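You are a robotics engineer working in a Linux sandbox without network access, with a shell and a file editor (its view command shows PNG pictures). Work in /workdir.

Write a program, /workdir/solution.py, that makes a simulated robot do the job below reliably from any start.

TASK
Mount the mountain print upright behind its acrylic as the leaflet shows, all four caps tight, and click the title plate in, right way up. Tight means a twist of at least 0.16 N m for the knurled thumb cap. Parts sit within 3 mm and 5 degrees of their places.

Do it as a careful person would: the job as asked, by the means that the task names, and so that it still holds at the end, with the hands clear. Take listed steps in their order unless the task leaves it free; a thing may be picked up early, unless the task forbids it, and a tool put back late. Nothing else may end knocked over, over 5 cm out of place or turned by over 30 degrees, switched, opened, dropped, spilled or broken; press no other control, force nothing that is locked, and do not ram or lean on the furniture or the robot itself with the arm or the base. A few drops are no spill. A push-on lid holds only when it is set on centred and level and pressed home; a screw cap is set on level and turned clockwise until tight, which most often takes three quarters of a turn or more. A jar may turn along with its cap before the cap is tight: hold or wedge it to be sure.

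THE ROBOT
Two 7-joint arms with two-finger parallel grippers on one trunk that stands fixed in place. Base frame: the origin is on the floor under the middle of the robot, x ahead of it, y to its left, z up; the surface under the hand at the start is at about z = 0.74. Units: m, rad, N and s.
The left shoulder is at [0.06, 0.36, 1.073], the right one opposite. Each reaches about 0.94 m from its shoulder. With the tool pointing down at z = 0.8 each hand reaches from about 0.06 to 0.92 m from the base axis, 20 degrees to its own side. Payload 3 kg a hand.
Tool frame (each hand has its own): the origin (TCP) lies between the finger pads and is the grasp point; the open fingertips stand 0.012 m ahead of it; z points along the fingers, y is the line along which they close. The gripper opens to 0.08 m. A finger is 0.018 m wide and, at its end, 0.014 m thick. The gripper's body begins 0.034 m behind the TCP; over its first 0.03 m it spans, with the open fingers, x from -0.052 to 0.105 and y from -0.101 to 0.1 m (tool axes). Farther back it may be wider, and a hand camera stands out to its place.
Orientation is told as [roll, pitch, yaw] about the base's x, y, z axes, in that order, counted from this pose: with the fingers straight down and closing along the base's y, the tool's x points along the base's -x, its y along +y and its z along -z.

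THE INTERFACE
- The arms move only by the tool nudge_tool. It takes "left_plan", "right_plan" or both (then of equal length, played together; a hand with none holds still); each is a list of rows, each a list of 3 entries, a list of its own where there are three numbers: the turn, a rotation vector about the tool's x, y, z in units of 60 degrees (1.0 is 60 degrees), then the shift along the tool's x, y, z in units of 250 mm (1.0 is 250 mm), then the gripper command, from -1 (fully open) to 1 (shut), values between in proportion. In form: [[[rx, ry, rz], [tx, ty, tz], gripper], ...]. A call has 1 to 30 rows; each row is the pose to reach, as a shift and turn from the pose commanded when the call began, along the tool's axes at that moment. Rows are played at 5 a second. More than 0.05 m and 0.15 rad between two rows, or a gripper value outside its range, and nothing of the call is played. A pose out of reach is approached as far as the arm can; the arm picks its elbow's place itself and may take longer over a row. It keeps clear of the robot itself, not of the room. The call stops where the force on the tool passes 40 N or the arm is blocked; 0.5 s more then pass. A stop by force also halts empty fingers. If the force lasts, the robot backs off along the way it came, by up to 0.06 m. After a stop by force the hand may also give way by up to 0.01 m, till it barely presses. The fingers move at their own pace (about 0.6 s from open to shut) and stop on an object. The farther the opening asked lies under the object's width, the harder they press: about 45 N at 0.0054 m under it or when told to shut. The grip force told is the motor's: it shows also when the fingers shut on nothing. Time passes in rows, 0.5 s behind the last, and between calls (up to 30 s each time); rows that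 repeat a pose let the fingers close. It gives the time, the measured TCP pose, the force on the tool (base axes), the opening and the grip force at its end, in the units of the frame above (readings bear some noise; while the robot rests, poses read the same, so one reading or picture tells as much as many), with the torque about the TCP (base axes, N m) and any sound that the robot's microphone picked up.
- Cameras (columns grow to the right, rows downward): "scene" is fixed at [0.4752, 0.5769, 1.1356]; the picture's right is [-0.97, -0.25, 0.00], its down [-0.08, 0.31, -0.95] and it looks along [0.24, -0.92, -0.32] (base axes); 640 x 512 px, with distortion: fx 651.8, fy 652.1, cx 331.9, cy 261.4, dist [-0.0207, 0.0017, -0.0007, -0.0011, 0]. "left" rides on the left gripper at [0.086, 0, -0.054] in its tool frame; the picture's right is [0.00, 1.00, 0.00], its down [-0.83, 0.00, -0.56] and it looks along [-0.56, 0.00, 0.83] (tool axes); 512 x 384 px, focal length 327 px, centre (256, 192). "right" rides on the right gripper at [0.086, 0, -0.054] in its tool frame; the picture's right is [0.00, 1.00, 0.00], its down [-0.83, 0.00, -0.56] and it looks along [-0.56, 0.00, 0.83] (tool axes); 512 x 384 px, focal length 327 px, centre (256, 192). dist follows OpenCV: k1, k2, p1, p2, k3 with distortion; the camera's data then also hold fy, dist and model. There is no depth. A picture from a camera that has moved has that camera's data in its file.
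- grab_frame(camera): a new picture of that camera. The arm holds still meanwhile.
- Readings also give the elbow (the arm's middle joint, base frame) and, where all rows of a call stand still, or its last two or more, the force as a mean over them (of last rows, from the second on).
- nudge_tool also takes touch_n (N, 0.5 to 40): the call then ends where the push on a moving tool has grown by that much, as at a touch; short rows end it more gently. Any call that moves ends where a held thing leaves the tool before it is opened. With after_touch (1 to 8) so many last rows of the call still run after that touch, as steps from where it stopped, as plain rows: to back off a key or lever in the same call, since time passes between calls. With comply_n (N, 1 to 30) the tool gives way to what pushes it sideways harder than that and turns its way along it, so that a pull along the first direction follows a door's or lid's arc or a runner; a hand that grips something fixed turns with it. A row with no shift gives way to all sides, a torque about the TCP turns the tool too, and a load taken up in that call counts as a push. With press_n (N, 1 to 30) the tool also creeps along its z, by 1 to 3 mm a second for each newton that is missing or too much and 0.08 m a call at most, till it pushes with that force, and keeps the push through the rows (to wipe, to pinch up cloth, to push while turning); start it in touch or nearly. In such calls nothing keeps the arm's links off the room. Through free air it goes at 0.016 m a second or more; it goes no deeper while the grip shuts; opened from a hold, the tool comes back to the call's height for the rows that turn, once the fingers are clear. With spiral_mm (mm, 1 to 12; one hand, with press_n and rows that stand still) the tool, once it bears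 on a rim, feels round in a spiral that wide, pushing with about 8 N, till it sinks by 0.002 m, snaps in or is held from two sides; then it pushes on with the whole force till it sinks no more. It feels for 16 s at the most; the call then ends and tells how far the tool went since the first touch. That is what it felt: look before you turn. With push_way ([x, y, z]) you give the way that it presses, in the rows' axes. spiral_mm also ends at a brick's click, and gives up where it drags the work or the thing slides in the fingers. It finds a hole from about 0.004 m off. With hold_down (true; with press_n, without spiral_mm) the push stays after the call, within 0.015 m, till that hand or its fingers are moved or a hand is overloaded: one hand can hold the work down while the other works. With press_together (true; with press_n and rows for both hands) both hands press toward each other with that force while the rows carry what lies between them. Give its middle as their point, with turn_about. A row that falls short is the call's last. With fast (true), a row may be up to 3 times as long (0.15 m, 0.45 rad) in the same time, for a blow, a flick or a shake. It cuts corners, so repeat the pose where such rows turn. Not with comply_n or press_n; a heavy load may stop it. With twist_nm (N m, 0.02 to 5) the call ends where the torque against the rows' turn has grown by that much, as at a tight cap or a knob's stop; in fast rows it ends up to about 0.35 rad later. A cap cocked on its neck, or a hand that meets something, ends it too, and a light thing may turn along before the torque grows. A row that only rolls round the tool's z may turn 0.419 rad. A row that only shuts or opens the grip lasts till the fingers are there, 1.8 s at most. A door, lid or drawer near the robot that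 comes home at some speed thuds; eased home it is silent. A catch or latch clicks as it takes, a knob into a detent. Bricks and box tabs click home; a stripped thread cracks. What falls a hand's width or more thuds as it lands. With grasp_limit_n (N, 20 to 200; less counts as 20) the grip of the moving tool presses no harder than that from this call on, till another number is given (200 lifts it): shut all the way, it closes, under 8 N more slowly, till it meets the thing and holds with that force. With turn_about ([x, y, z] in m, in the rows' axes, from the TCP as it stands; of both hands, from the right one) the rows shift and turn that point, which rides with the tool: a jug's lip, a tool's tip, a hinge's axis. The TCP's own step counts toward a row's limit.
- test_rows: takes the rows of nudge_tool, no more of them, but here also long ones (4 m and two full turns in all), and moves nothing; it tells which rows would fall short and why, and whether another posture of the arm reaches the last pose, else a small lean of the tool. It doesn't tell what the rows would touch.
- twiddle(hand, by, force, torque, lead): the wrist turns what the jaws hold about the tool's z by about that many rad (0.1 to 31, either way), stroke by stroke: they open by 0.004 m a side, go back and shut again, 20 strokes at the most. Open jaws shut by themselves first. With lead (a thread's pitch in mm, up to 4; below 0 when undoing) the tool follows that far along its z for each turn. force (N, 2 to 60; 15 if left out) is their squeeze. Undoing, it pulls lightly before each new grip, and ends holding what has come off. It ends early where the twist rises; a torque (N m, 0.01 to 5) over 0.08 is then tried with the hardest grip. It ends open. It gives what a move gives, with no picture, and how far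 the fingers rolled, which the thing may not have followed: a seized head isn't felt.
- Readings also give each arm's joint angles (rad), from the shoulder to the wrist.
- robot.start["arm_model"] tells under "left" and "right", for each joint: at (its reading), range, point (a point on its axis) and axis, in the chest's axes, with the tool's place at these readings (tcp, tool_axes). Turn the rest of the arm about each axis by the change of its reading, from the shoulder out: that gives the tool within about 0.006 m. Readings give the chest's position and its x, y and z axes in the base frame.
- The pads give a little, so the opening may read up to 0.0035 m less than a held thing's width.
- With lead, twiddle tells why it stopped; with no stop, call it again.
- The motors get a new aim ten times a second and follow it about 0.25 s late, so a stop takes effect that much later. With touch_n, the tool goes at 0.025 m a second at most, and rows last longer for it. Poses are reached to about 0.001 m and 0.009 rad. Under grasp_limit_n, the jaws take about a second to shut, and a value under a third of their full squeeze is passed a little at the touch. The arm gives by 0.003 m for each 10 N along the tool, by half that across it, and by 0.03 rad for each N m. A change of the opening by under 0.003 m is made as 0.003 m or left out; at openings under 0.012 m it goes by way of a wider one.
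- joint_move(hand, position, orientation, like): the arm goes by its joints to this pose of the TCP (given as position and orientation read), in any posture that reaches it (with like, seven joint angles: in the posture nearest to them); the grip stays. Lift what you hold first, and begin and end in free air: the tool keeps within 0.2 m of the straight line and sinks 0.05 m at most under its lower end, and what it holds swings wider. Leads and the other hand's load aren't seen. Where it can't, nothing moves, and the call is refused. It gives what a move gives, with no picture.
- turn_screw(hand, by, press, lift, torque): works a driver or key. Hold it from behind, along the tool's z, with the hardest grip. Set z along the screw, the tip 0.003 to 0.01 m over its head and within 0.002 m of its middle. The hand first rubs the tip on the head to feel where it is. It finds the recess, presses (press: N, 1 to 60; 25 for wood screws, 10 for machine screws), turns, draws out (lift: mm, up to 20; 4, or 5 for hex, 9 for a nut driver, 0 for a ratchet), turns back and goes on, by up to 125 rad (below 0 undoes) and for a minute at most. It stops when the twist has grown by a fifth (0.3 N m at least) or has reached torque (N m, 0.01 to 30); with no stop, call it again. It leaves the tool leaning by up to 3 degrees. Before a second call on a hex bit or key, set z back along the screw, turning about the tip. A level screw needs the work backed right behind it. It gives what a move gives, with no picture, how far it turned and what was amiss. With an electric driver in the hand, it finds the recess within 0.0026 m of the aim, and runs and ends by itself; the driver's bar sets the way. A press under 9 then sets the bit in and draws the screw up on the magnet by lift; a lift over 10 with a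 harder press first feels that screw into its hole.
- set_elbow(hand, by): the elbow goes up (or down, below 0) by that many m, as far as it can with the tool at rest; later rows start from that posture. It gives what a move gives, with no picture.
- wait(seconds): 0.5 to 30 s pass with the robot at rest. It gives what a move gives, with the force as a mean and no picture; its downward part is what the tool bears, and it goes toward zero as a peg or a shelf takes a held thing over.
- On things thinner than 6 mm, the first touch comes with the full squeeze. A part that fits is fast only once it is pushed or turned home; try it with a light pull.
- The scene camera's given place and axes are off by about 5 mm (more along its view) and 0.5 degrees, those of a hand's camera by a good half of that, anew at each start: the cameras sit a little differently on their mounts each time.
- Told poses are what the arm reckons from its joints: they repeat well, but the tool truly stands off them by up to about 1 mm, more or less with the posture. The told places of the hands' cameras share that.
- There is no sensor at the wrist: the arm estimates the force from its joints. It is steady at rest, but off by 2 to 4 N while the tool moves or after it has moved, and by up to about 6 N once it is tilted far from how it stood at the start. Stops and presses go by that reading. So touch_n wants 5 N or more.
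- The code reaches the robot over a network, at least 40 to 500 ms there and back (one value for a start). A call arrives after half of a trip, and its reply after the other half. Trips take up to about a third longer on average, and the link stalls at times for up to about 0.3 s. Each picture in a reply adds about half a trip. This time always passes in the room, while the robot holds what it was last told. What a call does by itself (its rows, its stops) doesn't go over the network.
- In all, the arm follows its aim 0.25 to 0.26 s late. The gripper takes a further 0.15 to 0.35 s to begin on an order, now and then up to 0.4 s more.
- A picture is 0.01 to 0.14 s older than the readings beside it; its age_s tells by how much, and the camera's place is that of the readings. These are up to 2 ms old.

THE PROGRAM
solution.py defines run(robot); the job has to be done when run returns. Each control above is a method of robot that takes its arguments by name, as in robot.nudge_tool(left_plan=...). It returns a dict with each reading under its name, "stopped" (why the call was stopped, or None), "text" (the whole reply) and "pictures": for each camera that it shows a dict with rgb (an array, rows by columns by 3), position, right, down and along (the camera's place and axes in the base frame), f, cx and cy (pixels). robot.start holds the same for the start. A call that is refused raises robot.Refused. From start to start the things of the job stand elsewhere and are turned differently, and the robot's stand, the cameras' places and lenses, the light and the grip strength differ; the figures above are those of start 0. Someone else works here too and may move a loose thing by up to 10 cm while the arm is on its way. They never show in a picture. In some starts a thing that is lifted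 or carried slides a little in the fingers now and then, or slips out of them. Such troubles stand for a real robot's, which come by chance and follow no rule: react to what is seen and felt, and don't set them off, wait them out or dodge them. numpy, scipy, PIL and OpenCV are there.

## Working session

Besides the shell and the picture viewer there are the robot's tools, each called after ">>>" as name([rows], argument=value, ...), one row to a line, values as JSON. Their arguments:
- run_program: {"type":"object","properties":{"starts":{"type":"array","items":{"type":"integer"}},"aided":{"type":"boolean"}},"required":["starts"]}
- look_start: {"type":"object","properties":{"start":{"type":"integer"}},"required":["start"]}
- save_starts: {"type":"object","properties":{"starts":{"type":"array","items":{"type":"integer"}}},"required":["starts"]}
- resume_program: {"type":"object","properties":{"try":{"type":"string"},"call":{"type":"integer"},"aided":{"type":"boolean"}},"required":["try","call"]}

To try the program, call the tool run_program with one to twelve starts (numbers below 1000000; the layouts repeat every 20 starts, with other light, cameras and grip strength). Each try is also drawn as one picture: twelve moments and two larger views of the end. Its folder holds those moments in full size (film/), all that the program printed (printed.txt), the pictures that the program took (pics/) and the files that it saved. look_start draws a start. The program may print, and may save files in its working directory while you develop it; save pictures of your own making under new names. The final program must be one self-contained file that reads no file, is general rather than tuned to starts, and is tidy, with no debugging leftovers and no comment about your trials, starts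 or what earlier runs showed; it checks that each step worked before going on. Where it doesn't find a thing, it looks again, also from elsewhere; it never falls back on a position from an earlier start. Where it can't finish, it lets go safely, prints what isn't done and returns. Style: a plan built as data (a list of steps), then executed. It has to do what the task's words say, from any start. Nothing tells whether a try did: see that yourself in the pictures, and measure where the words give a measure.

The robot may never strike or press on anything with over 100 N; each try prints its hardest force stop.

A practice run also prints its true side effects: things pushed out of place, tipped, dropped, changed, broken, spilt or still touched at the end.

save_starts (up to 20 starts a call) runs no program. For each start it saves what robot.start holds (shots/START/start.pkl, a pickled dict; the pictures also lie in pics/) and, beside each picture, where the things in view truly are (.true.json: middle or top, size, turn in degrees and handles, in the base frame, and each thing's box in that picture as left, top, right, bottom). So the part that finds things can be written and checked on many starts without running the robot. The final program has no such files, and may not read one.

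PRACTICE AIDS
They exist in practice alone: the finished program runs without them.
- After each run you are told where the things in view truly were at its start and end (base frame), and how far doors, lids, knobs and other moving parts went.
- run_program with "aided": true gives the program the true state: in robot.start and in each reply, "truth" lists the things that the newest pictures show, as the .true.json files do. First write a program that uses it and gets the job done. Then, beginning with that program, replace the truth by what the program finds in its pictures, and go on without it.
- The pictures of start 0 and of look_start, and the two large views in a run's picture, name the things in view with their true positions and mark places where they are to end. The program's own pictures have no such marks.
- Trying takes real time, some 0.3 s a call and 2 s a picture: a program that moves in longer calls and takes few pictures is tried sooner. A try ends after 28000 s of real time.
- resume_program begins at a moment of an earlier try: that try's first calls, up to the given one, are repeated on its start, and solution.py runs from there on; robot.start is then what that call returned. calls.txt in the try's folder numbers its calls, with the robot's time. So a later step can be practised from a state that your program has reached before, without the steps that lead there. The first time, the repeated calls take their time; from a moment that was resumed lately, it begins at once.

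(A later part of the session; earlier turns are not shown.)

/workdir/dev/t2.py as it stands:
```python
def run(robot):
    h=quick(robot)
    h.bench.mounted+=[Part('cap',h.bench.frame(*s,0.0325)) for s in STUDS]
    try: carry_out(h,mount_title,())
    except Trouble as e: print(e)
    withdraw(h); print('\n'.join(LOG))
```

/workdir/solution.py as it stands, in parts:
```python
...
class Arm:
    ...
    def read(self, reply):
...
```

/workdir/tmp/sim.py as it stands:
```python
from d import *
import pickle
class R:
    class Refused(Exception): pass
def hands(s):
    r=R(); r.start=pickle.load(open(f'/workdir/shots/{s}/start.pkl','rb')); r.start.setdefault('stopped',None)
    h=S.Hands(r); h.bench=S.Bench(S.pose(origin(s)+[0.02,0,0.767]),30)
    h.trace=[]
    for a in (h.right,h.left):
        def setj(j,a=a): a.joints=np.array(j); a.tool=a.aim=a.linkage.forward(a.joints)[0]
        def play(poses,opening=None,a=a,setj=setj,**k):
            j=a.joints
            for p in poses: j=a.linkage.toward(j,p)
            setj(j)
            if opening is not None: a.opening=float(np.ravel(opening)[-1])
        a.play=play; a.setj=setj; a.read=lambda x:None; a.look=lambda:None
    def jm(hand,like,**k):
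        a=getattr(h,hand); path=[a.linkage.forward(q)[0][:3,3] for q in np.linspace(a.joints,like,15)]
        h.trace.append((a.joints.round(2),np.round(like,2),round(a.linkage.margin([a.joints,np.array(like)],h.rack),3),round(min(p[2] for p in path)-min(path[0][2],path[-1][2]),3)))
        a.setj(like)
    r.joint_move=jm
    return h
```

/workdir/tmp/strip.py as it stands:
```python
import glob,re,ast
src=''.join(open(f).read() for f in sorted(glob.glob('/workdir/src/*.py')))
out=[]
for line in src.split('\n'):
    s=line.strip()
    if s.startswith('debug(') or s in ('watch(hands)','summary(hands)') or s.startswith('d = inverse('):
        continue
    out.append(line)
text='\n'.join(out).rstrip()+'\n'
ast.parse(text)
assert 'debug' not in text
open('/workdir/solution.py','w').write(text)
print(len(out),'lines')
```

```bash
cd /workdir && cat src/i_parts.py src/j_studs.py
```

```text
# ---------------------------------------------------------------------------
# Taking small parts and putting them down
# ---------------------------------------------------------------------------
HOVER = 0.035
PAD = np.array([(x, 0, z) for x in np.linspace(-0.009, 0.009, 19) for z in np.linspace(-0.006, FINGER_TIP, 19)])
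LOW_LEANS = (-24, -20, -10, 0, 10, 20, 30, 40, 45)
# Tilts at which a part may be let go, each with its price: first to end upright, else on its side, else upside down.
RELEASE_TILTS = {"barrel": {0: 0, 12: 1, 24: 2, 90: 9},
                 "cap": {0: 0, 12: 1, 24: 2, 34: 3, 44: 4, 90: 9, 100: 9.5, 107: 10, 111: 12, 180: 20}}
TITLE_BITE = 0.0065
TITLE_REST_HEIGHT, TITLE_REST_ROLL = 0.0145, 34


class Load:
    """A part between the pads: its frame in the tool's, and its width along the closing line."""

    def __init__(self, kind, frame, width):
        self.kind, self.frame, self.width = kind, frame, width


def pad_depth(lean):
    """How far the lowest corner of a leaning pad is under the TCP."""
    return FINGER_TIP * math.cos(rad(lean)) + 0.009 * abs(math.sin(rad(lean)))


def upright_grasps(part, leans, shifts=((0, 0),)):
    """Ways to take a standing barrel or cap by its wall, with the pads shifted aside and up by each of the shifts."""
    length = Part.SIZES[part.kind][1]
    options = []
    for yaw in range(-180, 180, 15):
        for lean in leans:
            for aside, rise in shifts:
                height = max(length - 0.003, pad_depth(lean) + 0.003) - length / 2 + rise
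                back = (height - length / 4) * math.tan(rad(lean))
                place = part.point + UP * height + about_z(yaw) @ [aside + back, 0, 0]
                options.append((abs(lean) / 15 + abs(aside) / 0.004 + rise / 0.002, pose(place, hand_axes(yaw, lean))))
    return options


def low_grasp(part, turned, lean):
    """The pose, turned from a part's axis, that has its middle between the pads, a little above their lowest corner."""
    axes = hand_axes(math.degrees(math.atan2(part.frame[1, 2], part.frame[0, 2])) + turned, lean)
    points = PAD @ axes.T
    touching = points[np.abs(points[:, 2] - points[:, 2].min() - (0.004 if part.standing else 0.0065)) < 0.001]
    return pose(part.point - touching.mean(axis=0), axes)


def lying_grasps(part):
    """Ways to take a lying barrel. Those that allow standing it up come first, and those by its ends last."""
    options = []
    for turned in (0, 180, 90, 270):
        for lean in LOW_LEANS:
            price = 8 + abs(lean) / 30 if turned % 180 else 0 if lean < -15 else 0.5 if lean > 35 else 5 + abs(lean) / 30
            options.append((price, low_grasp(part, turned, lean)))
    return options


def tipping_grasps(part, turns):
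    """Ways to take a cap; the nearer to upright the hand can then lean it, the better."""
    options = []
    for turned in turns:
        for lean in LOW_LEANS:
            tool = low_grasp(part, turned, lean)
            closed_end = tool[:3, :3].T @ part.frame[:3, 2]
            tilt = min(angle_between(hand_axes(0, last) @ closed_end, UP) for last in LOW_LEANS)
            along = np.cross(UP, tool[:3, 1])
            options += [(max(tilt, 24) / 4 + abs(lean) / 60 + abs(aside) / 0.0004, shifted(tool, along * aside))
                        for aside in (0, -0.003, 0.003, -0.006, 0.006)]
    return options


def title_grasps(part, yaws):
    """Ways to take the title plate: by its ends with yaws of 0 and 180, by its long sides with 90 and -90."""
    options = []
    for yaw in yaws:
        for lean in (0, -10, 10, -20, 20, -35, 35):
            height = pad_depth(lean) - TITLE_BITE
            place = UP * height + about_z(yaw) @ [(height + TITLE_BITE / 2) * math.tan(rad(lean)), 0, 0]
            options.append((abs(lean) / 10, part.frame @ pose(place, hand_axes(yaw, lean))))
    return options


def sight(view, part):
    """Where a part is, by a picture from just above it."""
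    if part.kind == "title":
        frame, share = fit([view], part.frame, [0.002, 0.002, 0, 0, 0, 0.03], label_outline, (8, 4, 3, 2))
    elif part.standing:
        frame, share = fit([view], part.frame, LEVEL_SHIFT, TOP_OUTLINES[part.kind], (8, 4, 3, 2))
    else:
        frame, share = fit_lying(view, part.kind, part.frame, (8, 4, 3, 2))
    debug('   sight', (frame - part.frame)[:3, 3] * 1000, round(share, 2))
    if share < (0.55 if part.standing else 0.25):
        raise Mishap(f"the {part.kind} is not where it was seen")
    return frame


def way_out(bench, part):
    """A small step away from whatever stands right beside a part."""
    steps = [np.zeros(3)] + list(ring(np.zeros(3), 0.006, ANY_COLOUR, 8)[:, :3])
    blocks = bench.obstacles(part)
    top = part.point + UP * BARREL_HEIGHT / 2
    return max(steps, key=lambda step: min([0.016] + [block.gaps(top + step) for block in blocks]))


def choose_grasp(hands, part, options, width):
    """A grasp and the opening to approach it with."""
    for spare in (0.016, 0.008):
        opening = min(width + spare, FULL_OPENING)
        grasp = hands.choose(options, opening, part)
        if grasp is not None:
            return grasp, opening
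    raise NoRoom(f"there is no room to grasp a {part.kind}")


def take(hands, part, options, width):
    """Grasp a loose part and lift it."""
    arm, bench = hands.arm, hands.bench
    grasp, opening = choose_grasp(hands, part, options, width)
    hover = shifted(grasp, UP * HOVER)
    hands.travel(hover, opening)
    arm.settle(hover, 0.001)
    frame = sight(arm.look(), part)
    grasp, part.frame = frame @ inverse(part.frame) @ grasp, frame
    if arm.move(shifted(grasp, UP * (HOVER - 0.005)), grasp, step=0.006, touch_n=TOUCH + 3):
        raise Mishap(f"the fingers met something on the way to the {part.kind}")
    arm.settle(grasp)
    arm.grip(SHUT, grasp_limit_n=200)
    if not arm.holds(width):
        raise Mishap(f"the fingers did not close properly on the {part.kind}")
    hands.load = Load(part.kind, inverse(arm.tool) @ frame, width)
    hands.load.frame[1, 3] = 0
    bench.loose.remove(part)
    arm.move(shifted(hover, way_out(bench, part) * (part.kind != "title")), step=0.008)
    check_load(hands)


def take_somehow(hands, part, ways):
    """Take a part in the first of several (grasps, width) ways that there is room for. Returns that way's index."""
    for index, (options, width) in enumerate(ways):
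        try:
            take(hands, part, options, width)
            return index
        except NoRoom:
            continue
    raise NoRoom(f"there is no room to grasp a {part.kind}")


def check_load(hands):
    if not hands.arm.holds(hands.load.width):
        raise Mishap(f"the {hands.load.kind} slipped out of the fingers")


def measure_load(hands, view):
    """See how the part sits between the pads, in case it has slid."""
    load = hands.load
    check_load(hands)
    outline_of = {"barrel": barrel_outline, "cap": held_cap_outline, "title": label_outline}[load.kind]
    expected = view.tool @ load.frame
    along_pads = pose(expected[:3, 3], view.tool[:3, :3])
    to_camera, offset = inverse(view.camera), inverse(along_pads) @ expected
    best = 0.0
    for slide in (0.0, 0.003, 0.006):
        start = varied(along_pads, [0, 0, slide, 0, 0, 0])
        change, shares = solve([view], lambda values, _: to_camera @ varied(start, values) @ offset,
                               [0.001, 0.0005, 0.002, 0, 0.08, 0], outline_of, (12, 8, 5, 3, 2, 2))
        if shares[0] > best + 0.05:
            best, seen = shares[0], varied(start, change) @ offset
    if best < 0.5:
        debug('   in hand unseen', best)
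        raise Mishap(f"the {load.kind} does not sit properly in the fingers")
    debug('   in hand', (inverse(view.tool) @ seen - load.frame)[:3, 3] * 1000, round(angle_between(seen[:3, 2], expected[:3, 2]), 1), round(best, 2))
    if distance(seen, expected) > 0.0018 or angle_between(seen[:3, 2], expected[:3, 2]) > (1.5 if load.kind == "title" else 4):
        debug('   SLID')
        load.frame = inverse(view.tool) @ seen
        load.frame[1, 3] = 0


def let_go(hands, way=UP):
    arm = hands.arm
    opening, hands.load = min(arm.opening + 0.013, FULL_OPENING), None
    arm.grip(opening)
    arm.move(shifted(arm.tool, way * HOVER), step=0.012)


def placings(target, held, yaws=range(-180, 180, 15)):
    """Poses that bring a held part to the target frame, turned about the vertical."""
    return [(0.0, shifted(pose(axes=about_z(yaw)) @ pose(axes=target[:3, :3]) @ inverse(held), target[:3, 3])) for yaw in yaws]


def lean_price(tool):
    """Steep hands are the easiest on the wrist, and forward ones bring it near its straight pose."""
    return angle_between(tool[:3, 2], -UP) / 40 + 2 * max(0.0, tool[0, 2])


def stances(load):
    """Ways to leave a held part on a spot, as (price, pose of the tool relative to the spot)."""
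    if load.kind == "title":
        rests = [pose(UP * TITLE_REST_HEIGHT, about_y(-TITLE_REST_ROLL) @ about_z(end)) for end in (0, 180)]
        return [(lean_price(tool), tool) for rest in rests for _, tool in placings(rest, load.frame, (0, -30, 30))]
    radius, length = Part.SIZES[load.kind]
    if abs(load.frame[1, 2]) > 0.7:
        return placings(pose(UP * (radius + 0.001), FINGERS_DOWN @ load.frame[:3, :3]), load.frame, range(-180, 180, 30))
    axis = load.frame[:3, 2] * (-1 if load.kind == "barrel" and load.frame[2, 2] >= 0 else 1)
    held = pose(load.frame[:3, 3], np.c_[np.cross([0, 1, 0], axis), [0, 1, 0], axis])
    options = []
    for tilt, price in RELEASE_TILTS[load.kind].items():
        rise = length / 2 * abs(math.cos(rad(tilt))) + radius * math.sin(rad(tilt)) + 0.001
        for side in (1, -1) if tilt % 180 else (1,):
            tools = [tool for _, tool in placings(pose(UP * rise, about_y(side * tilt)), held, range(-180, 180, 30))]
            options += [(price + lean_price(tool), tool) for tool in tools if angle_between(tool[:3, 2], -UP) < 60]
    return options


def put_down(hands):
    """Set the held part on a free spot of the mat, upright if the hand has room for that."""
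    arm, bench, load = hands.arm, hands.bench, hands.load
    spots = [bench.point(x, y, MAT) for x in np.arange(-0.15, -0.05, 0.02) for y in np.arange(-0.37, 0.40, 0.03)]
    blocks = bench.solids() + [bench.plinth]
    wanted = 0.065 if load.kind == "title" else 0.05
    prices = [np.linalg.norm((spot - arm.tool[:3, 3])[:2]) / 0.2 - 80 * min([wanted] + [block.beside(spot) for block in blocks])
              for spot in spots]
    options = [(price + prices[index], shifted(tool, spots[index])) for index in np.argsort(prices)[:10] for price, tool in stances(load)]
    tool = hands.choose(options, min(load.width + 0.012, FULL_OPENING), least_room=0.002)
    if tool is None:
        raise NoRoom(f"there is no room to put a {load.kind} down")
    hands.carry(shifted(tool, UP * 0.02))
    arm.move(tool, step=0.005, touch_n=TOUCH)
    bench.loose.append(Part(load.kind, arm.tool @ load.frame))
    let_go(hands)


# ---------------------------------------------------------------------------
# Barrels and caps on the studs
# ---------------------------------------------------------------------------
THREAD_PITCH, THREAD_LENGTH = 0.001, 0.004
CAP_GRIP, TEST_TWIST, MOST_TWIST = 42, 0.26, 0.78
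BARREL_LEANS = (0, -10, 10, -20, 20, 30, 40)
BARREL_SHIFTS = [(aside, rise) for aside in (0, -0.003, 0.003) for rise in (0, 0.004, 0.007)]


def onto_stud(hands, stud, bottom, slack):
    """Lower the held barrel or cap on a stud, until its bottom is within slack of a height over the panel."""
    arm, bench, load = hands.arm, hands.bench, hands.load
    target = bench.frame(*stud, bottom + Part.SIZES[load.kind][1] / 2)
    clear = UP * (STUD_HEIGHT - bottom)
    tool = hands.choose(placings(target, load.frame), load.width + 0.012, least_room=-0.004)
    if tool is None:
        raise NoRoom("a stud is out of reach")
    target = tool @ load.frame
    hands.carry(shifted(tool, clear + UP * 0.016))
    arm.settle(shifted(tool, clear + UP * 0.013))
    view = arm.look()
    measure_load(hands, view)
    if load.kind == "barrel":
        foot, share = fit([view], bench.frame(*stud), LEVEL_SHIFT, stud_outline, (10, 6, 3, 2, 2))
        debug('   stud', (foot[:3, 3] - bench.point(*stud))[:2] * 1000, round(share, 2))
        target = shifted(target, (foot[:3, 3] - bench.point(*stud)) * (share > 0.5))
    tool = target @ inverse(load.frame)
    arm.move(shifted(tool, clear + UP * 0.003), twist=0.05)
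    arm.settle(shifted(tool, clear + UP * 0.003), 0.0002)
    arm.move(tool, step=0.0025, touch_n=TOUCH + 3)
    debug('   down', (arm.tool - tool)[:3, 3] * 1000)
    if arm.tool[2, 3] - tool[2, 3] > slack:
        arm.play([arm.aim] * 3, press_n=8, spiral_mm=3, push_way=(arm.tool[:3, :3].T @ -UP).tolist())
        arm.move(shifted(arm.tool, UP * (tool[2, 3] - arm.tool[2, 3])), step=0.0025, touch_n=TOUCH + 3)
        debug('   SPIRAL', (arm.tool - tool)[:3, 3] * 1000)
    check_load(hands)
    if arm.tool[2, 3] - tool[2, 3] > slack:
        arm.move(shifted(arm.tool, clear + UP * 0.01), step=0.005)
        raise Mishap(f"the {load.kind} did not go onto its stud")


def barrel_is_on(hands, stud):
    """Whether a barrel is seen on this stud, down on the panel."""
    seat = hands.bench.frame(*stud, BARREL_HEIGHT / 2)
    view = hands.look_at(seat[:3, 3], 0.17)
    if view is None:
        raise NoRoom("a stud cannot be looked at")
    frame, share = fit([view], seat, [0.001, 0.001, 0.001, 0, 0, 0], seated_barrel_outline, (5, 3, 2))
    debug('   seen', round(distance(frame, seat) * 1000, 1), round(share, 2))
    return share > 0.55 and distance(frame, seat) < 0.004


def take_barrel(hands, part):
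    """Take a barrel with the right hand, or else with the left. Returns whether one of them had room."""
    for arm in (hands.right, hands.left):
        hands.work_with(arm)
        try:
            take(hands, part, upright_grasps(part, BARREL_LEANS, BARREL_SHIFTS) if part.upright else lying_grasps(part), 2 * BARREL_RADIUS)
            return True
        except NoRoom:
            debug('LEFT HAND')
            continue
    return False


def fetch_barrel(hands, near):
    """Get a barrel upright into the right hand. One that lies, or that only the left hand reaches, is first set down anew."""
    for _ in range(5):
        hands.work_with(hands.right)
        part = hands.locate("barrel", near)
        debug('barrel', apply(inverse(hands.panel), part.point), part.upright)
        if not take_barrel(hands, part):
            others = [other.point for other in hands.bench.loose if other.kind == "barrel" and other is not part]
            near = min(others, key=lambda point: np.linalg.norm(point - part.point), default=near)
        elif part.upright and hands.arm is hands.right:
            return
        else:
            put_down(hands)
    raise Mishap("no barrel could be taken upright")


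def mount_barrel(hands, stud):
    bench = hands.bench
    if not barrel_is_on(hands, stud):
        fetch_barrel(hands, bench.point(*stud))
        onto_stud(hands, stud, 0.001, 0.005)
        let_go(hands)
        if not barrel_is_on(hands, stud):
            raise Mishap("a barrel is not down on its stud")
    bench.mounted.append(Part("barrel", bench.frame(*stud, BARREL_HEIGHT / 2)))


def cap_gap(hands, stud):
    """How far a cap on this stud is felt to stand above the acrylic (well below 0: the stud is bare)."""
    seat = hands.bench.frame(*stud, STACK_TOP + CAP_HEIGHT)
    gap = hands.feel_height(seat, 0.016) - seat[2, 3]
    debug('   gap', round(gap * 1000, 1))
    return gap


def twist_cap(arm, grasp, twist, step):
    """Turn the cap with a fresh grip, for 25 steps or till the twist has grown by that much. Returns the degrees turned."""
    opening = 2 * CAP_RADIUS + 0.011
    arm.go(grasp, opening=opening, twist=0.14)
    arm.grip(SHUT, grasp_limit_n=CAP_GRIP)
    if not arm.holds(2 * CAP_RADIUS):
        raise Mishap("the cap is no longer on its stud")
    start = arm.winding(arm.tool)[1]
    arm.play([varied(arm.aim, [0, 0, 0, 0, 0, step * k]) for k in range(1, 26)], twist_nm=twist)
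    turned = start - arm.winding(arm.tool)[1]
    debug('   twist', round(turned))
    arm.grip(opening)
    return turned


def screw_down(hands, stud, gap):
    """Spin a cap down its thread, tighten it till the pads slip, and test that it bears the twist."""
    arm = hands.arm
    seated = Part("cap", hands.bench.frame(*stud, STACK_TOP + CAP_HEIGHT / 2))
    options = [(abs(arm.winding(tool)[1] - 100) / 10, tool) for _, tool in upright_grasps(seated, (0,))]
    grasp = hands.choose(options, 2 * CAP_RADIUS + 0.012, least_room=-0.004)
    if grasp is None:
        raise NoRoom("a cap is out of reach")
    if hands.load is None:
        hands.travel(shifted(grasp, UP * 0.025), 2 * CAP_RADIUS + 0.016)
        arm.move(shifted(grasp, UP * max(gap, 0.0)), step=0.004, touch_n=TOUCH + 3)
    hands.load = None
    angle = 2 * math.pi * (gap / THREAD_PITCH + 0.8)
    for _ in range(4):
        if angle > 1:
            angle = arm.twiddle(min(angle, 31.0), THREAD_PITCH) + max(0.0, angle - 31.0)
    for _ in range(5):
        twist_cap(arm, grasp, MOST_TWIST, 0.14)
        if twist_cap(arm, grasp, TEST_TWIST, 0.05) < 20:
            let_go(hands)
            return
    raise Mishap("a cap did not get tight")


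def unscrew(hands, stud, gap):
    """Take a cap that has jammed off its stud again."""
    arm = hands.arm
    cap = Part("cap", hands.bench.frame(*stud, STACK_TOP + CAP_HEIGHT / 2 + gap))
    grasp, opening = choose_grasp(hands, cap, upright_grasps(cap, (0,)), 2 * CAP_RADIUS)
    hands.travel(shifted(grasp, UP * 0.025), opening)
    arm.move(grasp, step=0.004, touch_n=TOUCH + 3)
    arm.grip(SHUT, grasp_limit_n=200)
    arm.play([varied(arm.aim, [0, 0, 0, 0, 0, -0.05 * k]) for k in range(1, 13)])
    for _ in range(3):
        arm.twiddle(-18.0, THREAD_PITCH)
        if arm.holds(2 * CAP_RADIUS):
            arm.grip(SHUT)
            hands.load = Load("cap", inverse(grasp) @ cap.frame, 2 * CAP_RADIUS)
            return
    raise Trouble("a cap is stuck on its stud")


def fetch_cap(hands, near):
    """Get a cap upright and straight into the hand. Any other is first set down anew, tipped by up to a quarter turn."""
    for _ in range(7):
        part = hands.locate("cap", near)
        debug('cap', apply(inverse(hands.panel), part.point), round(angle_between(part.frame[:3, 2], UP)))
        straight = upright_grasps(part, (0,)) if part.upright else []
        by_wall = tipping_grasps(part, range(0, 360, 15 if part.standing else 180))
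        by_faces = [] if part.standing else tipping_grasps(part, (90, 270))
        if take_somehow(hands, part, [(straight, 2 * CAP_RADIUS), (by_wall, 2 * CAP_RADIUS), (by_faces, CAP_HEIGHT)]) == 0:
            return
        put_down(hands)
        near = hands.arm.tool[:3, 3]
    raise Mishap("no cap could be taken upright")


def mount_cap(hands, stud):
    bench = hands.bench
    hands.refresh_panel()
    gap = cap_gap(hands, stud)
    if gap < -0.0025:
        fetch_cap(hands, bench.point(*stud))
        onto_stud(hands, stud, STACK_TOP + THREAD_LENGTH - 0.002, 0.0045)
        gap = THREAD_LENGTH
    for _ in range(3):
        screw_down(hands, stud, gap)
        before, gap = gap, cap_gap(hands, stud)
        if abs(gap) < 0.00055:
            bench.mounted.append(Part("cap", bench.frame(*stud, STACK_TOP + CAP_HEIGHT / 2)))
            return
        if gap < 0 or gap > before - 0.0003:
            break
    if gap > 0.001:
        unscrew(hands, stud, gap)
    raise Mishap("a cap is not down on the acrylic")
```

```bash
cd /workdir && cat src/k_sheets.py src/l_title.py src/m_plan.py
```

```text
# ---------------------------------------------------------------------------
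# The print and the acrylic. The hand's body is too wide to come in level, so
# the pads take the near edge at a slant and roll flat as the edge rises.
# ---------------------------------------------------------------------------
BITE, SKEW = 0.013, 25
PINCH_PLACES, BETWEEN_STUDS = (0, -0.02, 0.02, -0.04, 0.04, -0.055, 0.055, -0.07, 0.07), 0.045
RAISED_TILT, CARRY_TILT, THREADING_TILT, PARTING_TILT = 36, 25, 20, 35
HOLE_X = STUDS[0][0] - SHEET_SEAT[0]


class Pinch:
    """A hold on a sheet's near edge, at some distance from its middle and with the fingers turned by skew."""

    def __init__(self, along, skew):
        self.along, self.skew = along, skew

    def opening(self, wedge):
        """The opening at which pads that stand at a wedge angle to the sheet both touch it."""
        depth = BITE * math.cos(rad(self.skew)) + 0.0085 * abs(math.sin(rad(self.skew)))
        return (SHEET_THICK + depth * math.sin(rad(wedge))) / math.cos(rad(wedge))

    def tool(self, sheet, wedge, opening=None):
        """The pose that has the sheet's edge on the lower pad."""
        opening = self.opening(wedge) if opening is None else opening
        pads = about_y(wedge)
        axes = pads @ about_z(self.skew) @ about_y(-90) @ about_z(-math.copysign(90, self.skew)) @ FINGERS_DOWN
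        edge = np.array([-SHEET_HALF[0], self.along, -SHEET_THICK])
        return sheet @ pose(edge + pads[:, 2] * opening / 2 + axes[:, 2] * (BITE - FINGER_TIP), axes)


class SheetLoad(Load):
    def __init__(self, part, pinch):
        super().__init__(part.kind, inverse(pinch.tool(np.eye(4), 0)), SHEET_THICK)
        self.part, self.pinch = part, pinch


def tipped(sheet, hinge, degrees):
    """A sheet with its near edge raised about a line across it."""
    line = np.array([hinge, 0, -SHEET_THICK / 2])
    return sheet @ pose(line, about_y(degrees)) @ pose(-line)


def locate_sheet(hands, part):
    """Find a loose sheet on its rests or, failing that, wherever it has got to. None if it can only be over the studs."""
    bench = hands.bench
    frame = find_sheet(hands.survey_view(RESTS[0], part.side * RESTS[1]), bench.on_rests(part.side))
    if frame is not None:
        return frame
    for x, y in ((0.03, 0.29), (0.03, 0.14), (0.03, 0.0), (0.0, 0.40), (-0.06, 0.22)):
        guess = find_fallen_sheet(bench, hands.survey_view(x, part.side * y), part, (x, part.side * y))
        if guess is None:
            continue
        views = [hands.look_at(guess[:3, 3] + bench.panel[:3, :2] @ aside, 0.26, part) for aside in ((-0.03, -0.06), (-0.03, 0.06))]
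        views = [view for view in views if view is not None]
        frame, share = fit_sheet(views, guess) if views else (None, 0)
        debug('confirmed', round(share, 2))
        if share > 0.5 and not over_studs(bench, frame):
            return frame
    return None


def rolling(bench, part, pinch, wedge):
    """Poses that raise a sheet's near edge while the pads roll flat, slowly enough for the fingers to keep it tight."""
    points = apply(part.frame, UNDERSIDE)
    gaps = points[:, 2] - bench.heights(points, part)
    hinge = max(UNDERSIDE[gaps < gaps.min() + 0.003, 0].max() + 0.003, 0.02)
    rise = max(0.0, RAISED_TILT + math.degrees(math.asin(part.frame[2, 0])))
    wedges, poses = [wedge], []
    while wedges[-1] > 0:
        wedges.append(max(0.0, wedges[-1] - 0.0006 / (pinch.opening(wedges[-1]) - pinch.opening(wedges[-1] - 1))))
    for left in wedges:
        sheet = tipped(part.frame, hinge, rise * (1 - left / wedge))
        sunk = np.max(points[:, 2] - gaps - apply(sheet, UNDERSIDE)[:, 2]) + gaps.min()
        poses.append(pinch.tool(shifted(sheet, UP * max(0.0, sunk)), left))
    return poses


def choose_pinch(hands, part):
    """The flattest pinch that the hand has room for. Gives it with its wedge angle and the pose to come in from."""
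    arm, bench = hands.arm, hands.bench
    options = [(wedge / 4 + (along / 0.02) ** 2 + 2 * (side == part.side) + 20 * part.failed_pinches.count((along, side * SKEW)),
                Pinch(along, side * SKEW), wedge) for wedge in range(20, 73, 2) for along in PINCH_PLACES for side in (-1, 1)]
    for least_room in (0.0015, -0.001, -0.0035):
        for _, pinch, wedge in sorted(options, key=lambda option: option[0]):
            grasp, opening = pinch.tool(part.frame, wedge), pinch.opening(wedge) + 0.010
            before = shifted(grasp, -0.025 * part.frame[:3, 0])
            if (all(bench.clearance(tool, opening, part) > least_room for tool in arm.line(before, grasp, 0.008))
                    and arm.reaches(hands.raised(before), grasp, hands.rack)):
                return pinch, wedge, before
    raise NoRoom(f"there is no room to get under the edge of the {part.kind}")


def take_sheet(hands, part):
    arm = hands.arm
    pinch, wedge, before = choose_pinch(hands, part)
    hands.travel(shifted(before, UP * 0.03), pinch.opening(wedge) + 0.010)
    stopped = arm.move(before, step=0.005, touch_n=TOUCH + 3)
    if not stopped:
        arm.settle(before)
    if stopped or arm.move(pinch.tool(part.frame, wedge), step=0.005, touch_n=TOUCH + 3):
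        part.failed_pinches.append((pinch.along, pinch.skew))
        raise Mishap(f"the fingers met something on the way to the {part.kind}")
    arm.grip(SHUT, grasp_limit_n=200)
    debug('shut', wedge, pinch.along, pinch.skew, arm.opening, pinch.opening(wedge))
    if arm.opening < pinch.opening(wedge) / 2 or arm.play(rolling(hands.bench, part, pinch, wedge)):
        raise Mishap(f"the edge of the {part.kind} was not caught")
    arm.grip(SHUT)
    debug('raised', arm.opening, arm.force)
    hands.load = SheetLoad(part, pinch)
    check_load(hands)
    if abs(pinch.along) > BETWEEN_STUDS:
        raise Mishap(f"the {part.kind} has to be set down anew first")


def carry_sheet(hands, seat, hinge, tilt):
    """Bring the held sheet, tilted, to a little over a level frame."""
    arm = hands.arm
    hover = shifted(tipped(seat, hinge, tilt), UP * 0.016) @ inverse(hands.load.frame)
    high = shifted(hover, UP * (hands.panel[2, 3] + STUD_HEIGHT + 0.01 - seat[2, 3]))
    lifted = shifted(arm.tool, UP * max(0.0, high[2, 3] - arm.tool[2, 3]))
    across = hands.panel[:3, 1]
    arm.go(lifted, shifted(high, across * ((lifted - high)[:3, 3] @ across)), step=0.01, twist=0.05)
    arm.go(high, hover, step=0.02)
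    check_load(hands)


def measure_sheet(hands):
    """See with the left camera how the sheet that hovers over the studs sits in the hand."""
    load, views = hands.load, hands.watch()
    frame, = sweep(views, [hands.arm.tool @ load.frame], sheet_outline, 0.015, 0.001, np.arange(-9, 9.1, 0.75))
    frame, share = fit(views, frame, [0.002, 0.002, 0.001, 0.01, 0.01, 0.02], sheet_outline, (4, 3, 2, 2), 1.2)
    d = inverse(hands.arm.tool @ load.frame) @ frame
    debug('in hand', d[:3, 3] * 1000, np.degrees(turn_vector(d[:3, :3])), round(share, 2))
    if share < 0.5:
        raise Mishap(f"the {load.kind} does not sit properly in the fingers")
    load.frame = inverse(hands.arm.tool) @ frame


def lay_sheet(hands, seat, hinge, first_tilt, sink, last_drop):
    """Set the sheet's hinge line down just short of a level frame, then let the near edge sink on the lower finger.

    The sheet glides forward a little as the hand opens; studs catch in its far holes, and the hinge sinks along them.
    """
    arm, load = hands.arm, hands.load
    correction = inverse(load.pinch.tool(np.eye(4), 0) @ load.frame)
    span = hinge + SHEET_HALF[0]
    stages = np.linspace(0, 1, 17)
    edges = np.interp(stages, (0, 1), (span * math.sin(rad(first_tilt)), last_drop))
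    openings = np.interp(stages, (0, 0.75), (SHEET_THICK, FULL_OPENING))
    slopes = np.interp(stages, (0.75, 1), (first_tilt, PARTING_TILT))
    shorts = np.interp(stages, (0, 0.75), (0.004, 0))
    poses = []
    for edge, opening, slope, short in zip(edges, openings, slopes, shorts):
        height = np.clip(edge - span * math.sin(rad(THREADING_TILT)), -sink, 0)
        tilt = math.degrees(math.asin((edge - height) / span))
        sheet = tipped(seat @ pose((-short, 0, height)), hinge, tilt)
        poses.append(load.pinch.tool(sheet @ correction, slope - tilt, opening))
    debug('rooms', np.array([hands.bench.clearance(p, w, load.part) for p, w in zip(poses, openings)][::4]))
    arm.move(shifted(poses[0], UP * 0.006), step=0.005, twist=0.03)
    arm.settle(shifted(poses[0], UP * 0.006), 0.0002)
    arm.play([shifted(poses[0], UP * 0.003), poses[0]])
    hands.load, load.part.frame = None, seat
    arm.play(poses[2:], openings[2:])
    back = shifted(arm.tool, -0.025 * seat[:3, 0])
    arm.move(back, step=0.002)
    arm.move(shifted(back, UP * 0.05), step=0.01)


def put_sheet_back(hands):
    glide = 0.026
    seat = hands.bench.on_rests(hands.load.part.side) @ pose((-glide, 0, 0))
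    carry_sheet(hands, seat, REST_HALF + glide, PARTING_TILT)
    lay_sheet(hands, seat, REST_HALF + glide, PARTING_TILT, 0.0, 0.024)


def square_up(hands, part, beyond):
    """Nudge a sheet that lies on the stud tips into line, edge by edge, with the sides of the open fingers."""
    arm, bench = hands.arm, hands.bench
    for bearing in (0, 90, 180, 270):
        outward = bench.panel[:3, :3] @ about_z(bearing)[:, 0]
        edge = bench.point(*SHEET_SEAT, STUD_HEIGHT + SHEET_THICK) + outward * (SHEET_HALF[bearing % 180 // 90] - beyond)
        options = []
        for side in (1, -1):
            for lean in (0, 8, 16, 22):
                axes = hand_axes(heading(bench.panel) + bearing + 90 * (1 - side), -side * lean)
                options.append((lean / 15, pose(edge - axes @ [side * 0.009, 0, 0.005] + outward * 0.022, axes)))
        start = hands.choose(options, FULL_OPENING, part)
        if start is None:
            debug('no push', bearing)
            continue
        hands.travel(shifted(start, UP * 0.02), FULL_OPENING)
        if not arm.move(start, step=0.005, touch_n=TOUCH):
            arm.settle(start)
            arm.move(shifted(start, -0.022 * outward), step=0.0015, touch_n=TOUCH)
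        arm.move(shifted(start, -0.015 * outward), shifted(start, UP * 0.03), step=0.01)


def mount_sheet(hands, kind, floor):
    bench = hands.bench
    part = bench.nearest(kind, bench.point(0, 0))
    on_tips = STUD_HEIGHT + SHEET_THICK / 2
    frame = locate_sheet(hands, part)
    part.frame = bench.frame(*SHEET_SEAT, on_tips) if frame is None else frame
    hands.refresh_panel()
    if frame is not None:
        take_sheet(hands, part)
        carry_sheet(hands, bench.frame(*SHEET_SEAT, on_tips), HOLE_X, CARRY_TILT)
        measure_sheet(hands)
        lay_sheet(hands, bench.frame(*SHEET_SEAT, on_tips), HOLE_X, CARRY_TILT, on_tips - floor - SHEET_THICK, 0.012)
        hands.park(hands.left)
    seat = bench.frame(*SHEET_SEAT, floor + SHEET_THICK)
    for beyond in (0.0, 0.001, None):
        gap = hands.feel_height(seat, 0.028) - seat[2, 3]
        debug('   sheet gap', round(gap * 1000, 1))
        if abs(gap) < 0.0018:
            break
        if gap < 0 or beyond is None:
            raise Mishap(f"the {kind} is not down over the studs")
        square_up(hands, part, beyond)
    bench.loose.remove(part)
    bench.mounted.append(Part(kind, seat))


# ---------------------------------------------------------------------------
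# The title plate
# ---------------------------------------------------------------------------
CLICK_PUSH = 30


def locate_title(hands):
    """The loose title plate with its full pose, from close views across it."""
    bench = hands.bench
    part = hands.locate("title", bench.point(*TITLE_SEAT))
    views = []
    for turned in (0, 180, 90, -90):
        view = hands.look_at(part.point, 0.16, part, heading(part.frame) + turned)
        views += [view] if view is not None else []
        frame = fit_title(bench, views[-3:])
        if frame is not None:
            part.frame = frame
            debug('title at', apply(inverse(bench.panel), frame[:3, 3]), round(heading(frame)), round(angle_between(frame[:3, 2], UP)))
            return part
    raise Mishap("the title plate was not seen clearly")


def title_offset(bench, frame):
    """The title plate's height above its seat if its pins are over their holes the right way round, else None."""
    offset = inverse(bench.frame(*TITLE_SEAT, TITLE_HEIGHT)) @ frame
    in_line = np.linalg.norm(offset[:2, 3]) < 0.0025 and np.linalg.norm(turn_vector(offset[:3, :3])) < rad(6)
    return offset[2, 3] if in_line else None


def fetch_title(hands, part):
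    """Take the title plate by its ends, which leaves the fingers room beside the sheets."""
    seat = hands.bench.frame(*TITLE_SEAT, TITLE_HEIGHT + 0.0013)

    def can_be_set_in(grasp):
        tool = seat @ inverse(part.frame) @ grasp
        return hands.arm.within_range(tool) and hands.bench.clearance(tool, FULL_OPENING, part) > 0.001

    by_ends, by_sides = title_grasps(part, (0, 180)), title_grasps(part, (90, -90))
    ready = [option for option in by_ends if can_be_set_in(option[1])]
    if take_somehow(hands, part, [(ready, 2 * TITLE_HALF[1]), (by_ends, 2 * TITLE_HALF[1]), (by_sides, 2 * TITLE_HALF[0])]) > 0:
        raise Mishap("the title plate has to be set down anew first")


def set_title_in(hands):
    """Lower the held plate's pins into their holes."""
    arm, load = hands.arm, hands.load
    target = hands.bench.frame(*TITLE_SEAT, TITLE_HEIGHT + 0.0013)
    hands.carry(shifted(target @ inverse(load.frame), UP * (TITLE_PINS + 0.012)))
    measure_load(hands, arm.look())
    tool = target @ inverse(load.frame)
    arm.move(shifted(tool, UP * (TITLE_PINS + 0.001)), twist=0.05)
    arm.settle(shifted(tool, UP * (TITLE_PINS + 0.001)), 0.0002)
    arm.move(tool, step=0.002, touch_n=TOUCH + 3)
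    debug('   down', (arm.tool - tool)[:3, 3] * 1000, arm.force)
    if arm.tool[2, 3] - tool[2, 3] > TITLE_PINS - 0.0035:
        arm.play([arm.aim] * 3, press_n=8, spiral_mm=3, push_way=(arm.tool[:3, :3].T @ -UP).tolist())
        debug('   SPIRAL', (arm.tool - tool)[:3, 3] * 1000)
    check_load(hands)
    if arm.tool[2, 3] - tool[2, 3] > TITLE_PINS - 0.0035:
        raise Mishap("the title plate's pins did not find their holes")
    let_go(hands)


def press_title(hands):
    """Push the plate home with the shut fingertips. Returns whether it was heard to snap in."""
    arm = hands.arm
    tips = pose(hands.bench.point(*TITLE_SEAT, TITLE_HEIGHT + FINGER_TIP), hand_axes(heading(hands.panel)))
    hands.travel(shifted(tips, UP * 0.014), SHUT)
    arm.move(shifted(tips, -UP * 0.003), step=0.002, touch_n=TOUCH)
    heard = arm.heard
    debug('   touch', (arm.tool - tips)[2, 3] * 1000, arm.heard)
    arm.play([arm.aim] * 12, press_n=CLICK_PUSH)
    heard += arm.heard
    debug('   press', (arm.tool - tips)[2, 3] * 1000, arm.force, arm.heard)
    arm.move(shifted(tips, UP * 0.014), step=0.005)
    return "snap" in heard


def mount_title(hands):
    bench = hands.bench
    hands.refresh_panel()
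    part = locate_title(hands)
    if title_offset(bench, part.frame) is None:
        fetch_title(hands, part)
        set_title_in(hands)
    else:
        bench.loose.remove(part)
    snapped = press_title(hands)
    seat = bench.frame(*TITLE_SEAT, TITLE_HEIGHT)
    gap = hands.feel_height(seat) + LABEL_RISE - seat[2, 3]
    bench.loose.append(Part("title", seat))
    offset = title_offset(bench, locate_title(hands).frame)
    debug('   title gap', gap * 1000, offset, snapped)
    if offset is None or gap > (0.0012 if snapped else 0.0004):
        raise Mishap("the title plate is not home")


# ---------------------------------------------------------------------------
# The plan
# ---------------------------------------------------------------------------
ATTEMPTS = 8
CORNERS = dict(zip(("top left", "top right", "bottom left", "bottom right"), STUDS))
PLAN = [
    ("find the panel", Hands.find_bench, ()),
    ("set up the left camera", Hands.brief_left, ()),
    ("find the parts", Hands.take_stock, ()),
    *[(f"put a barrel on the {corner} stud", mount_barrel, (stud,)) for corner, stud in CORNERS.items()],
    ("lay the print on the barrels", mount_sheet, ("print", BARREL_HEIGHT)),
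    ("lay the acrylic on the print", mount_sheet, ("acrylic", BARREL_HEIGHT + SHEET_THICK)),
    *[(f"screw a cap tight on the {corner} stud", mount_cap, (stud,)) for corner, stud in CORNERS.items()],
    ("click the title plate in", mount_title, ()),
]


def recover(hands):
    """Get the working hand empty and clear again, and look for a small part that it has lost."""
    arm, load = hands.arm, hands.load
    hands.work_with(arm)
    if load and arm.holds(load.width):
        arm.move(shifted(arm.tool, UP * 0.02), step=0.005)
        (put_sheet_back if load.kind in SHEETS else put_down)(hands)
        return
    place = arm.tool[:3, 3]
    let_go(hands, -arm.tool[:3, 2])
    if load and load.kind not in SHEETS:
        view = hands.look_at(np.append(place[:2], hands.panel[2, 3]), 0.25)
        if view is not None:
            observe(hands.bench, view)


def carry_out(hands, action, arguments):
    """Do one step. Each step checks its own result, and is begun again after a mishap."""
    mishap = None
    for _ in range(ATTEMPTS):
        try:
            if mishap:
                recover(hands)
            hands.work_with(hands.right)
            action(hands, *arguments)
            return
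        except Mishap as error:
            debug('MISHAP', error)
            mishap = error
    raise mishap


def withdraw(hands):
    """Set down whatever is still held, and take both hands clear of the work."""
    try:
        if hands.load:
            recover(hands)
    except (Trouble, hands.arm.robot.Refused) as error:
        print(f"Could not set the part down: {error}.")
    for arm in (hands.arm, hands.left, hands.right):
        try:
            hands.park(arm)
        except (Trouble, arm.robot.Refused) as error:
            print(f"Could not park the {arm.side} arm: {error}.")


def run(robot):
    hands = Hands(robot)
    watch(hands)
    for index, (name, action, arguments) in enumerate(PLAN):
        try:
            debug('##', name, hands.time)
            carry_out(hands, action, arguments)
        except (Trouble, robot.Refused) as error:
            print(f"Stopped, as {error}. Not done: {'; '.join(step[0] for step in PLAN[index:])}.")
            break
    else:
        print("The frame is assembled.")
    withdraw(hands)
    summary(hands)
```

```bash
cd /workdir && cat tmp/t9.py && cat tmp/t4.py
```

```text
from sim import *
import time,sys
rng=np.random.default_rng(int(sys.argv[1]))
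for s in (0,3,7,8,12,17,10,19):
  for rep in range(2):
    h=hands(s); b=h.bench
    b.mounted=[S.Part('barrel',b.frame(*st,0.01)) for st in S.STUDS]+[S.Part('print',b.frame(*S.SHEET_SEAT,0.023)),S.Part('acrylic',b.frame(*S.SHEET_SEAT,0.026))]
    b.loose=[S.Part('title',b.frame(-0.155,0,S.MAT+0.019))]+[S.Part('cap',b.frame(-0.13,y,S.MAT+0.0065)) for y in (-0.32,-0.38)]
    while True:
        p=b.point(rng.uniform(-0.12,0.1),rng.uniform(-0.2,0.16)); lying=rng.random()<0.35
        p[2]=b.floor_under(p)+(0.0125 if lying else 0.0065)
        if min([1]+[bl.gaps(p) for bl in b.solids()+[b.plinth] if bl.above(p)<0])>0.0135: break
    ax=S.about_z(rng.uniform(0,360))[:,0]
    if sys.argv[1]=='3':
        lying=True; a=rng.uniform(-15,15); ax=S.about_z(a)[:,0]; p=b.point(-0.0615-0.0125*abs(np.sin(np.radians(a))),rng.uniform(-.09,.09),0.0125)
    if sys.argv[1]=='4':
        lying=True; a=rng.uniform(-90,90); ax=S.about_z(90+a)[:,0]; a=np.radians(a); p=b.point(rng.uniform(-.08,.08),-0.115-0.0065*np.cos(a)-0.0125*abs(np.sin(a))-rng.uniform(0,.015),S.MAT+0.0125)
    part=S.Part('cap',S.pose(p,np.c_[S.UP,np.cross(ax,S.UP),ax] if lying else S.about_x(180)))
    txt=f"{s} {S.apply(S.inverse(b.panel),p).round(3)} {'L' if lying else 'D'}"
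    h.travel(S.pose(b.point(-0.1,-0.1,0.2),S.hand_axes(0)))
    for k in range(5):
        b.loose.append(part); t0=time.time()
        straight=S.upright_grasps(part,(0,)) if part.upright else []
        ways=[(straight,.025),(S.tipping_grasps(part,range(0,360,15 if part.standing else 180)),.025),([] if part.standing else S.tipping_grasps(part,(90,270)),.013)]
        for i,(o,w) in enumerate(ways):
            try: g,op=S.choose_grasp(h,part,o,w); break
            except S.NoRoom: g=None
        if g is None: txt+=' NOROOM'; break
        if i==0: txt+=' OK'; break
        h.travel(S.shifted(g,S.UP*S.HOVER),w); h.load=S.Load('cap',S.inverse(g)@part.frame,w); b.loose.remove(part)
        lg=S.let_go; S.let_go=lambda h:None; n=len(h.trace)
        try: S.put_down(h)
        except S.NoRoom: txt+=' NOPUT'; break
        finally: S.let_go=lg
        part=b.loose.pop(); tilt=S.angle_between(part.frame[:3,2],S.UP)
        txt+=f" | w{i} l{S.angle_between(g[:3,2],-S.UP):.0f}->l{S.angle_between(h.arm.tool[:3,2],-S.UP):.0f} tilt{tilt:.0f}{' HIGH' if len(h.trace)>n else ''} {time.time()-t0:.0f}s"
        q=part.point.copy(); ax=part.frame[:3,2]
        if tilt<62: q[2]=b.floor_under(q)+.0065; part=S.Part('cap',S.pose(q))
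        elif tilt<117: q[2]=b.floor_under(q)+.0125; ax=S.unit(ax*[1,1,0]); part=S.Part('cap',S.pose(q,np.c_[S.UP,np.cross(ax,S.UP),ax]))
        else: q[2]=b.floor_under(q)+.0065; part=S.Part('cap',S.pose(q,S.about_x(180)))
    print(txt,flush=True)
from t2 import *
for s in range(20):
    h=hands(s); fill(h,s); b=h.bench; out=[]
    for p in b.loose:
        if p.kind!='barrel': continue
        loc=S.apply(S.inverse(b.panel),p.point); t0=time.time()
        for arm in (h.right,h.left):
            h.arm=arm
            try:
                g,op=S.choose_grasp(h,p,S.upright_grasps(p,S.BARREL_LEANS,S.BARREL_SHIFTS) if p.upright else S.lying_grasps(p),0.018)
                out.append(f"{loc[0]:.2f},{loc[1]:.2f}{'' if p.upright else 'L'} {arm.side[0]} l{S.angle_between(g[:3,2],-S.UP):.0f} h{(g[2,3]-p.point[2])*1000:.0f} r{b.clearance(g,op,p)*1000:.1f} t{time.time()-t0:.0f}")
                break
            except S.NoRoom: pass
        else: out.append(f"{loc} NONE")
    print(s,' | '.join(out),flush=True)
```

```bash
cd /workdir && python3 tmp/strip.py && python3 - <<'E'
import ast,re,collections
src=open('solution.py').read()
t=ast.parse(src)
names=collections.Counter(re.findall(r'[A-Za-z_][A-Za-z_0-9]*',src))
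defs=[]
for n in ast.walk(t):
    if isinstance(n,(ast.FunctionDef,ast.ClassDef)): defs.append(n.name)
for n in t.body:
    if isinstance(n,ast.Assign):
        for x in ast.walk(n.targets[0]):
            if isinstance(x,ast.Name): defs.append(x.id)
print('unused',[d for d in defs if names[d]<2])
print('long',[(i+1,len(l)) for i,l in enumerate(src.split('\n')) if len(l)>140])
# unused locals
for n in ast.walk(t):
    if isinstance(n,ast.FunctionDef):
        st=set(x.id for x in ast.walk(n) if isinstance(x,ast.Name) and isinstance(x.ctx,ast.Store))
        ld=set(x.id for x in ast.walk(n) if isinstance(x,ast.Name) and isinstance(x.ctx,ast.Load))
        u=[s for s in st-ld if s!='_']
        a=[x.arg for x in n.args.args if x.arg not in ld and x.arg not in('self','_')]
        if u or a: print(n.name,u,a)
import solution
print(len(solution.PLAN))
E
```

```text
2285 lines
unused ['run']
long [(1442, 142)]
cap_bore_outline [] ['eye']
held_cap_outline [] ['eye']
label_outline [] ['eye']
seated_barrel_outline [] ['eye']
sweep ['row'] []
run ['name'] []
14
```

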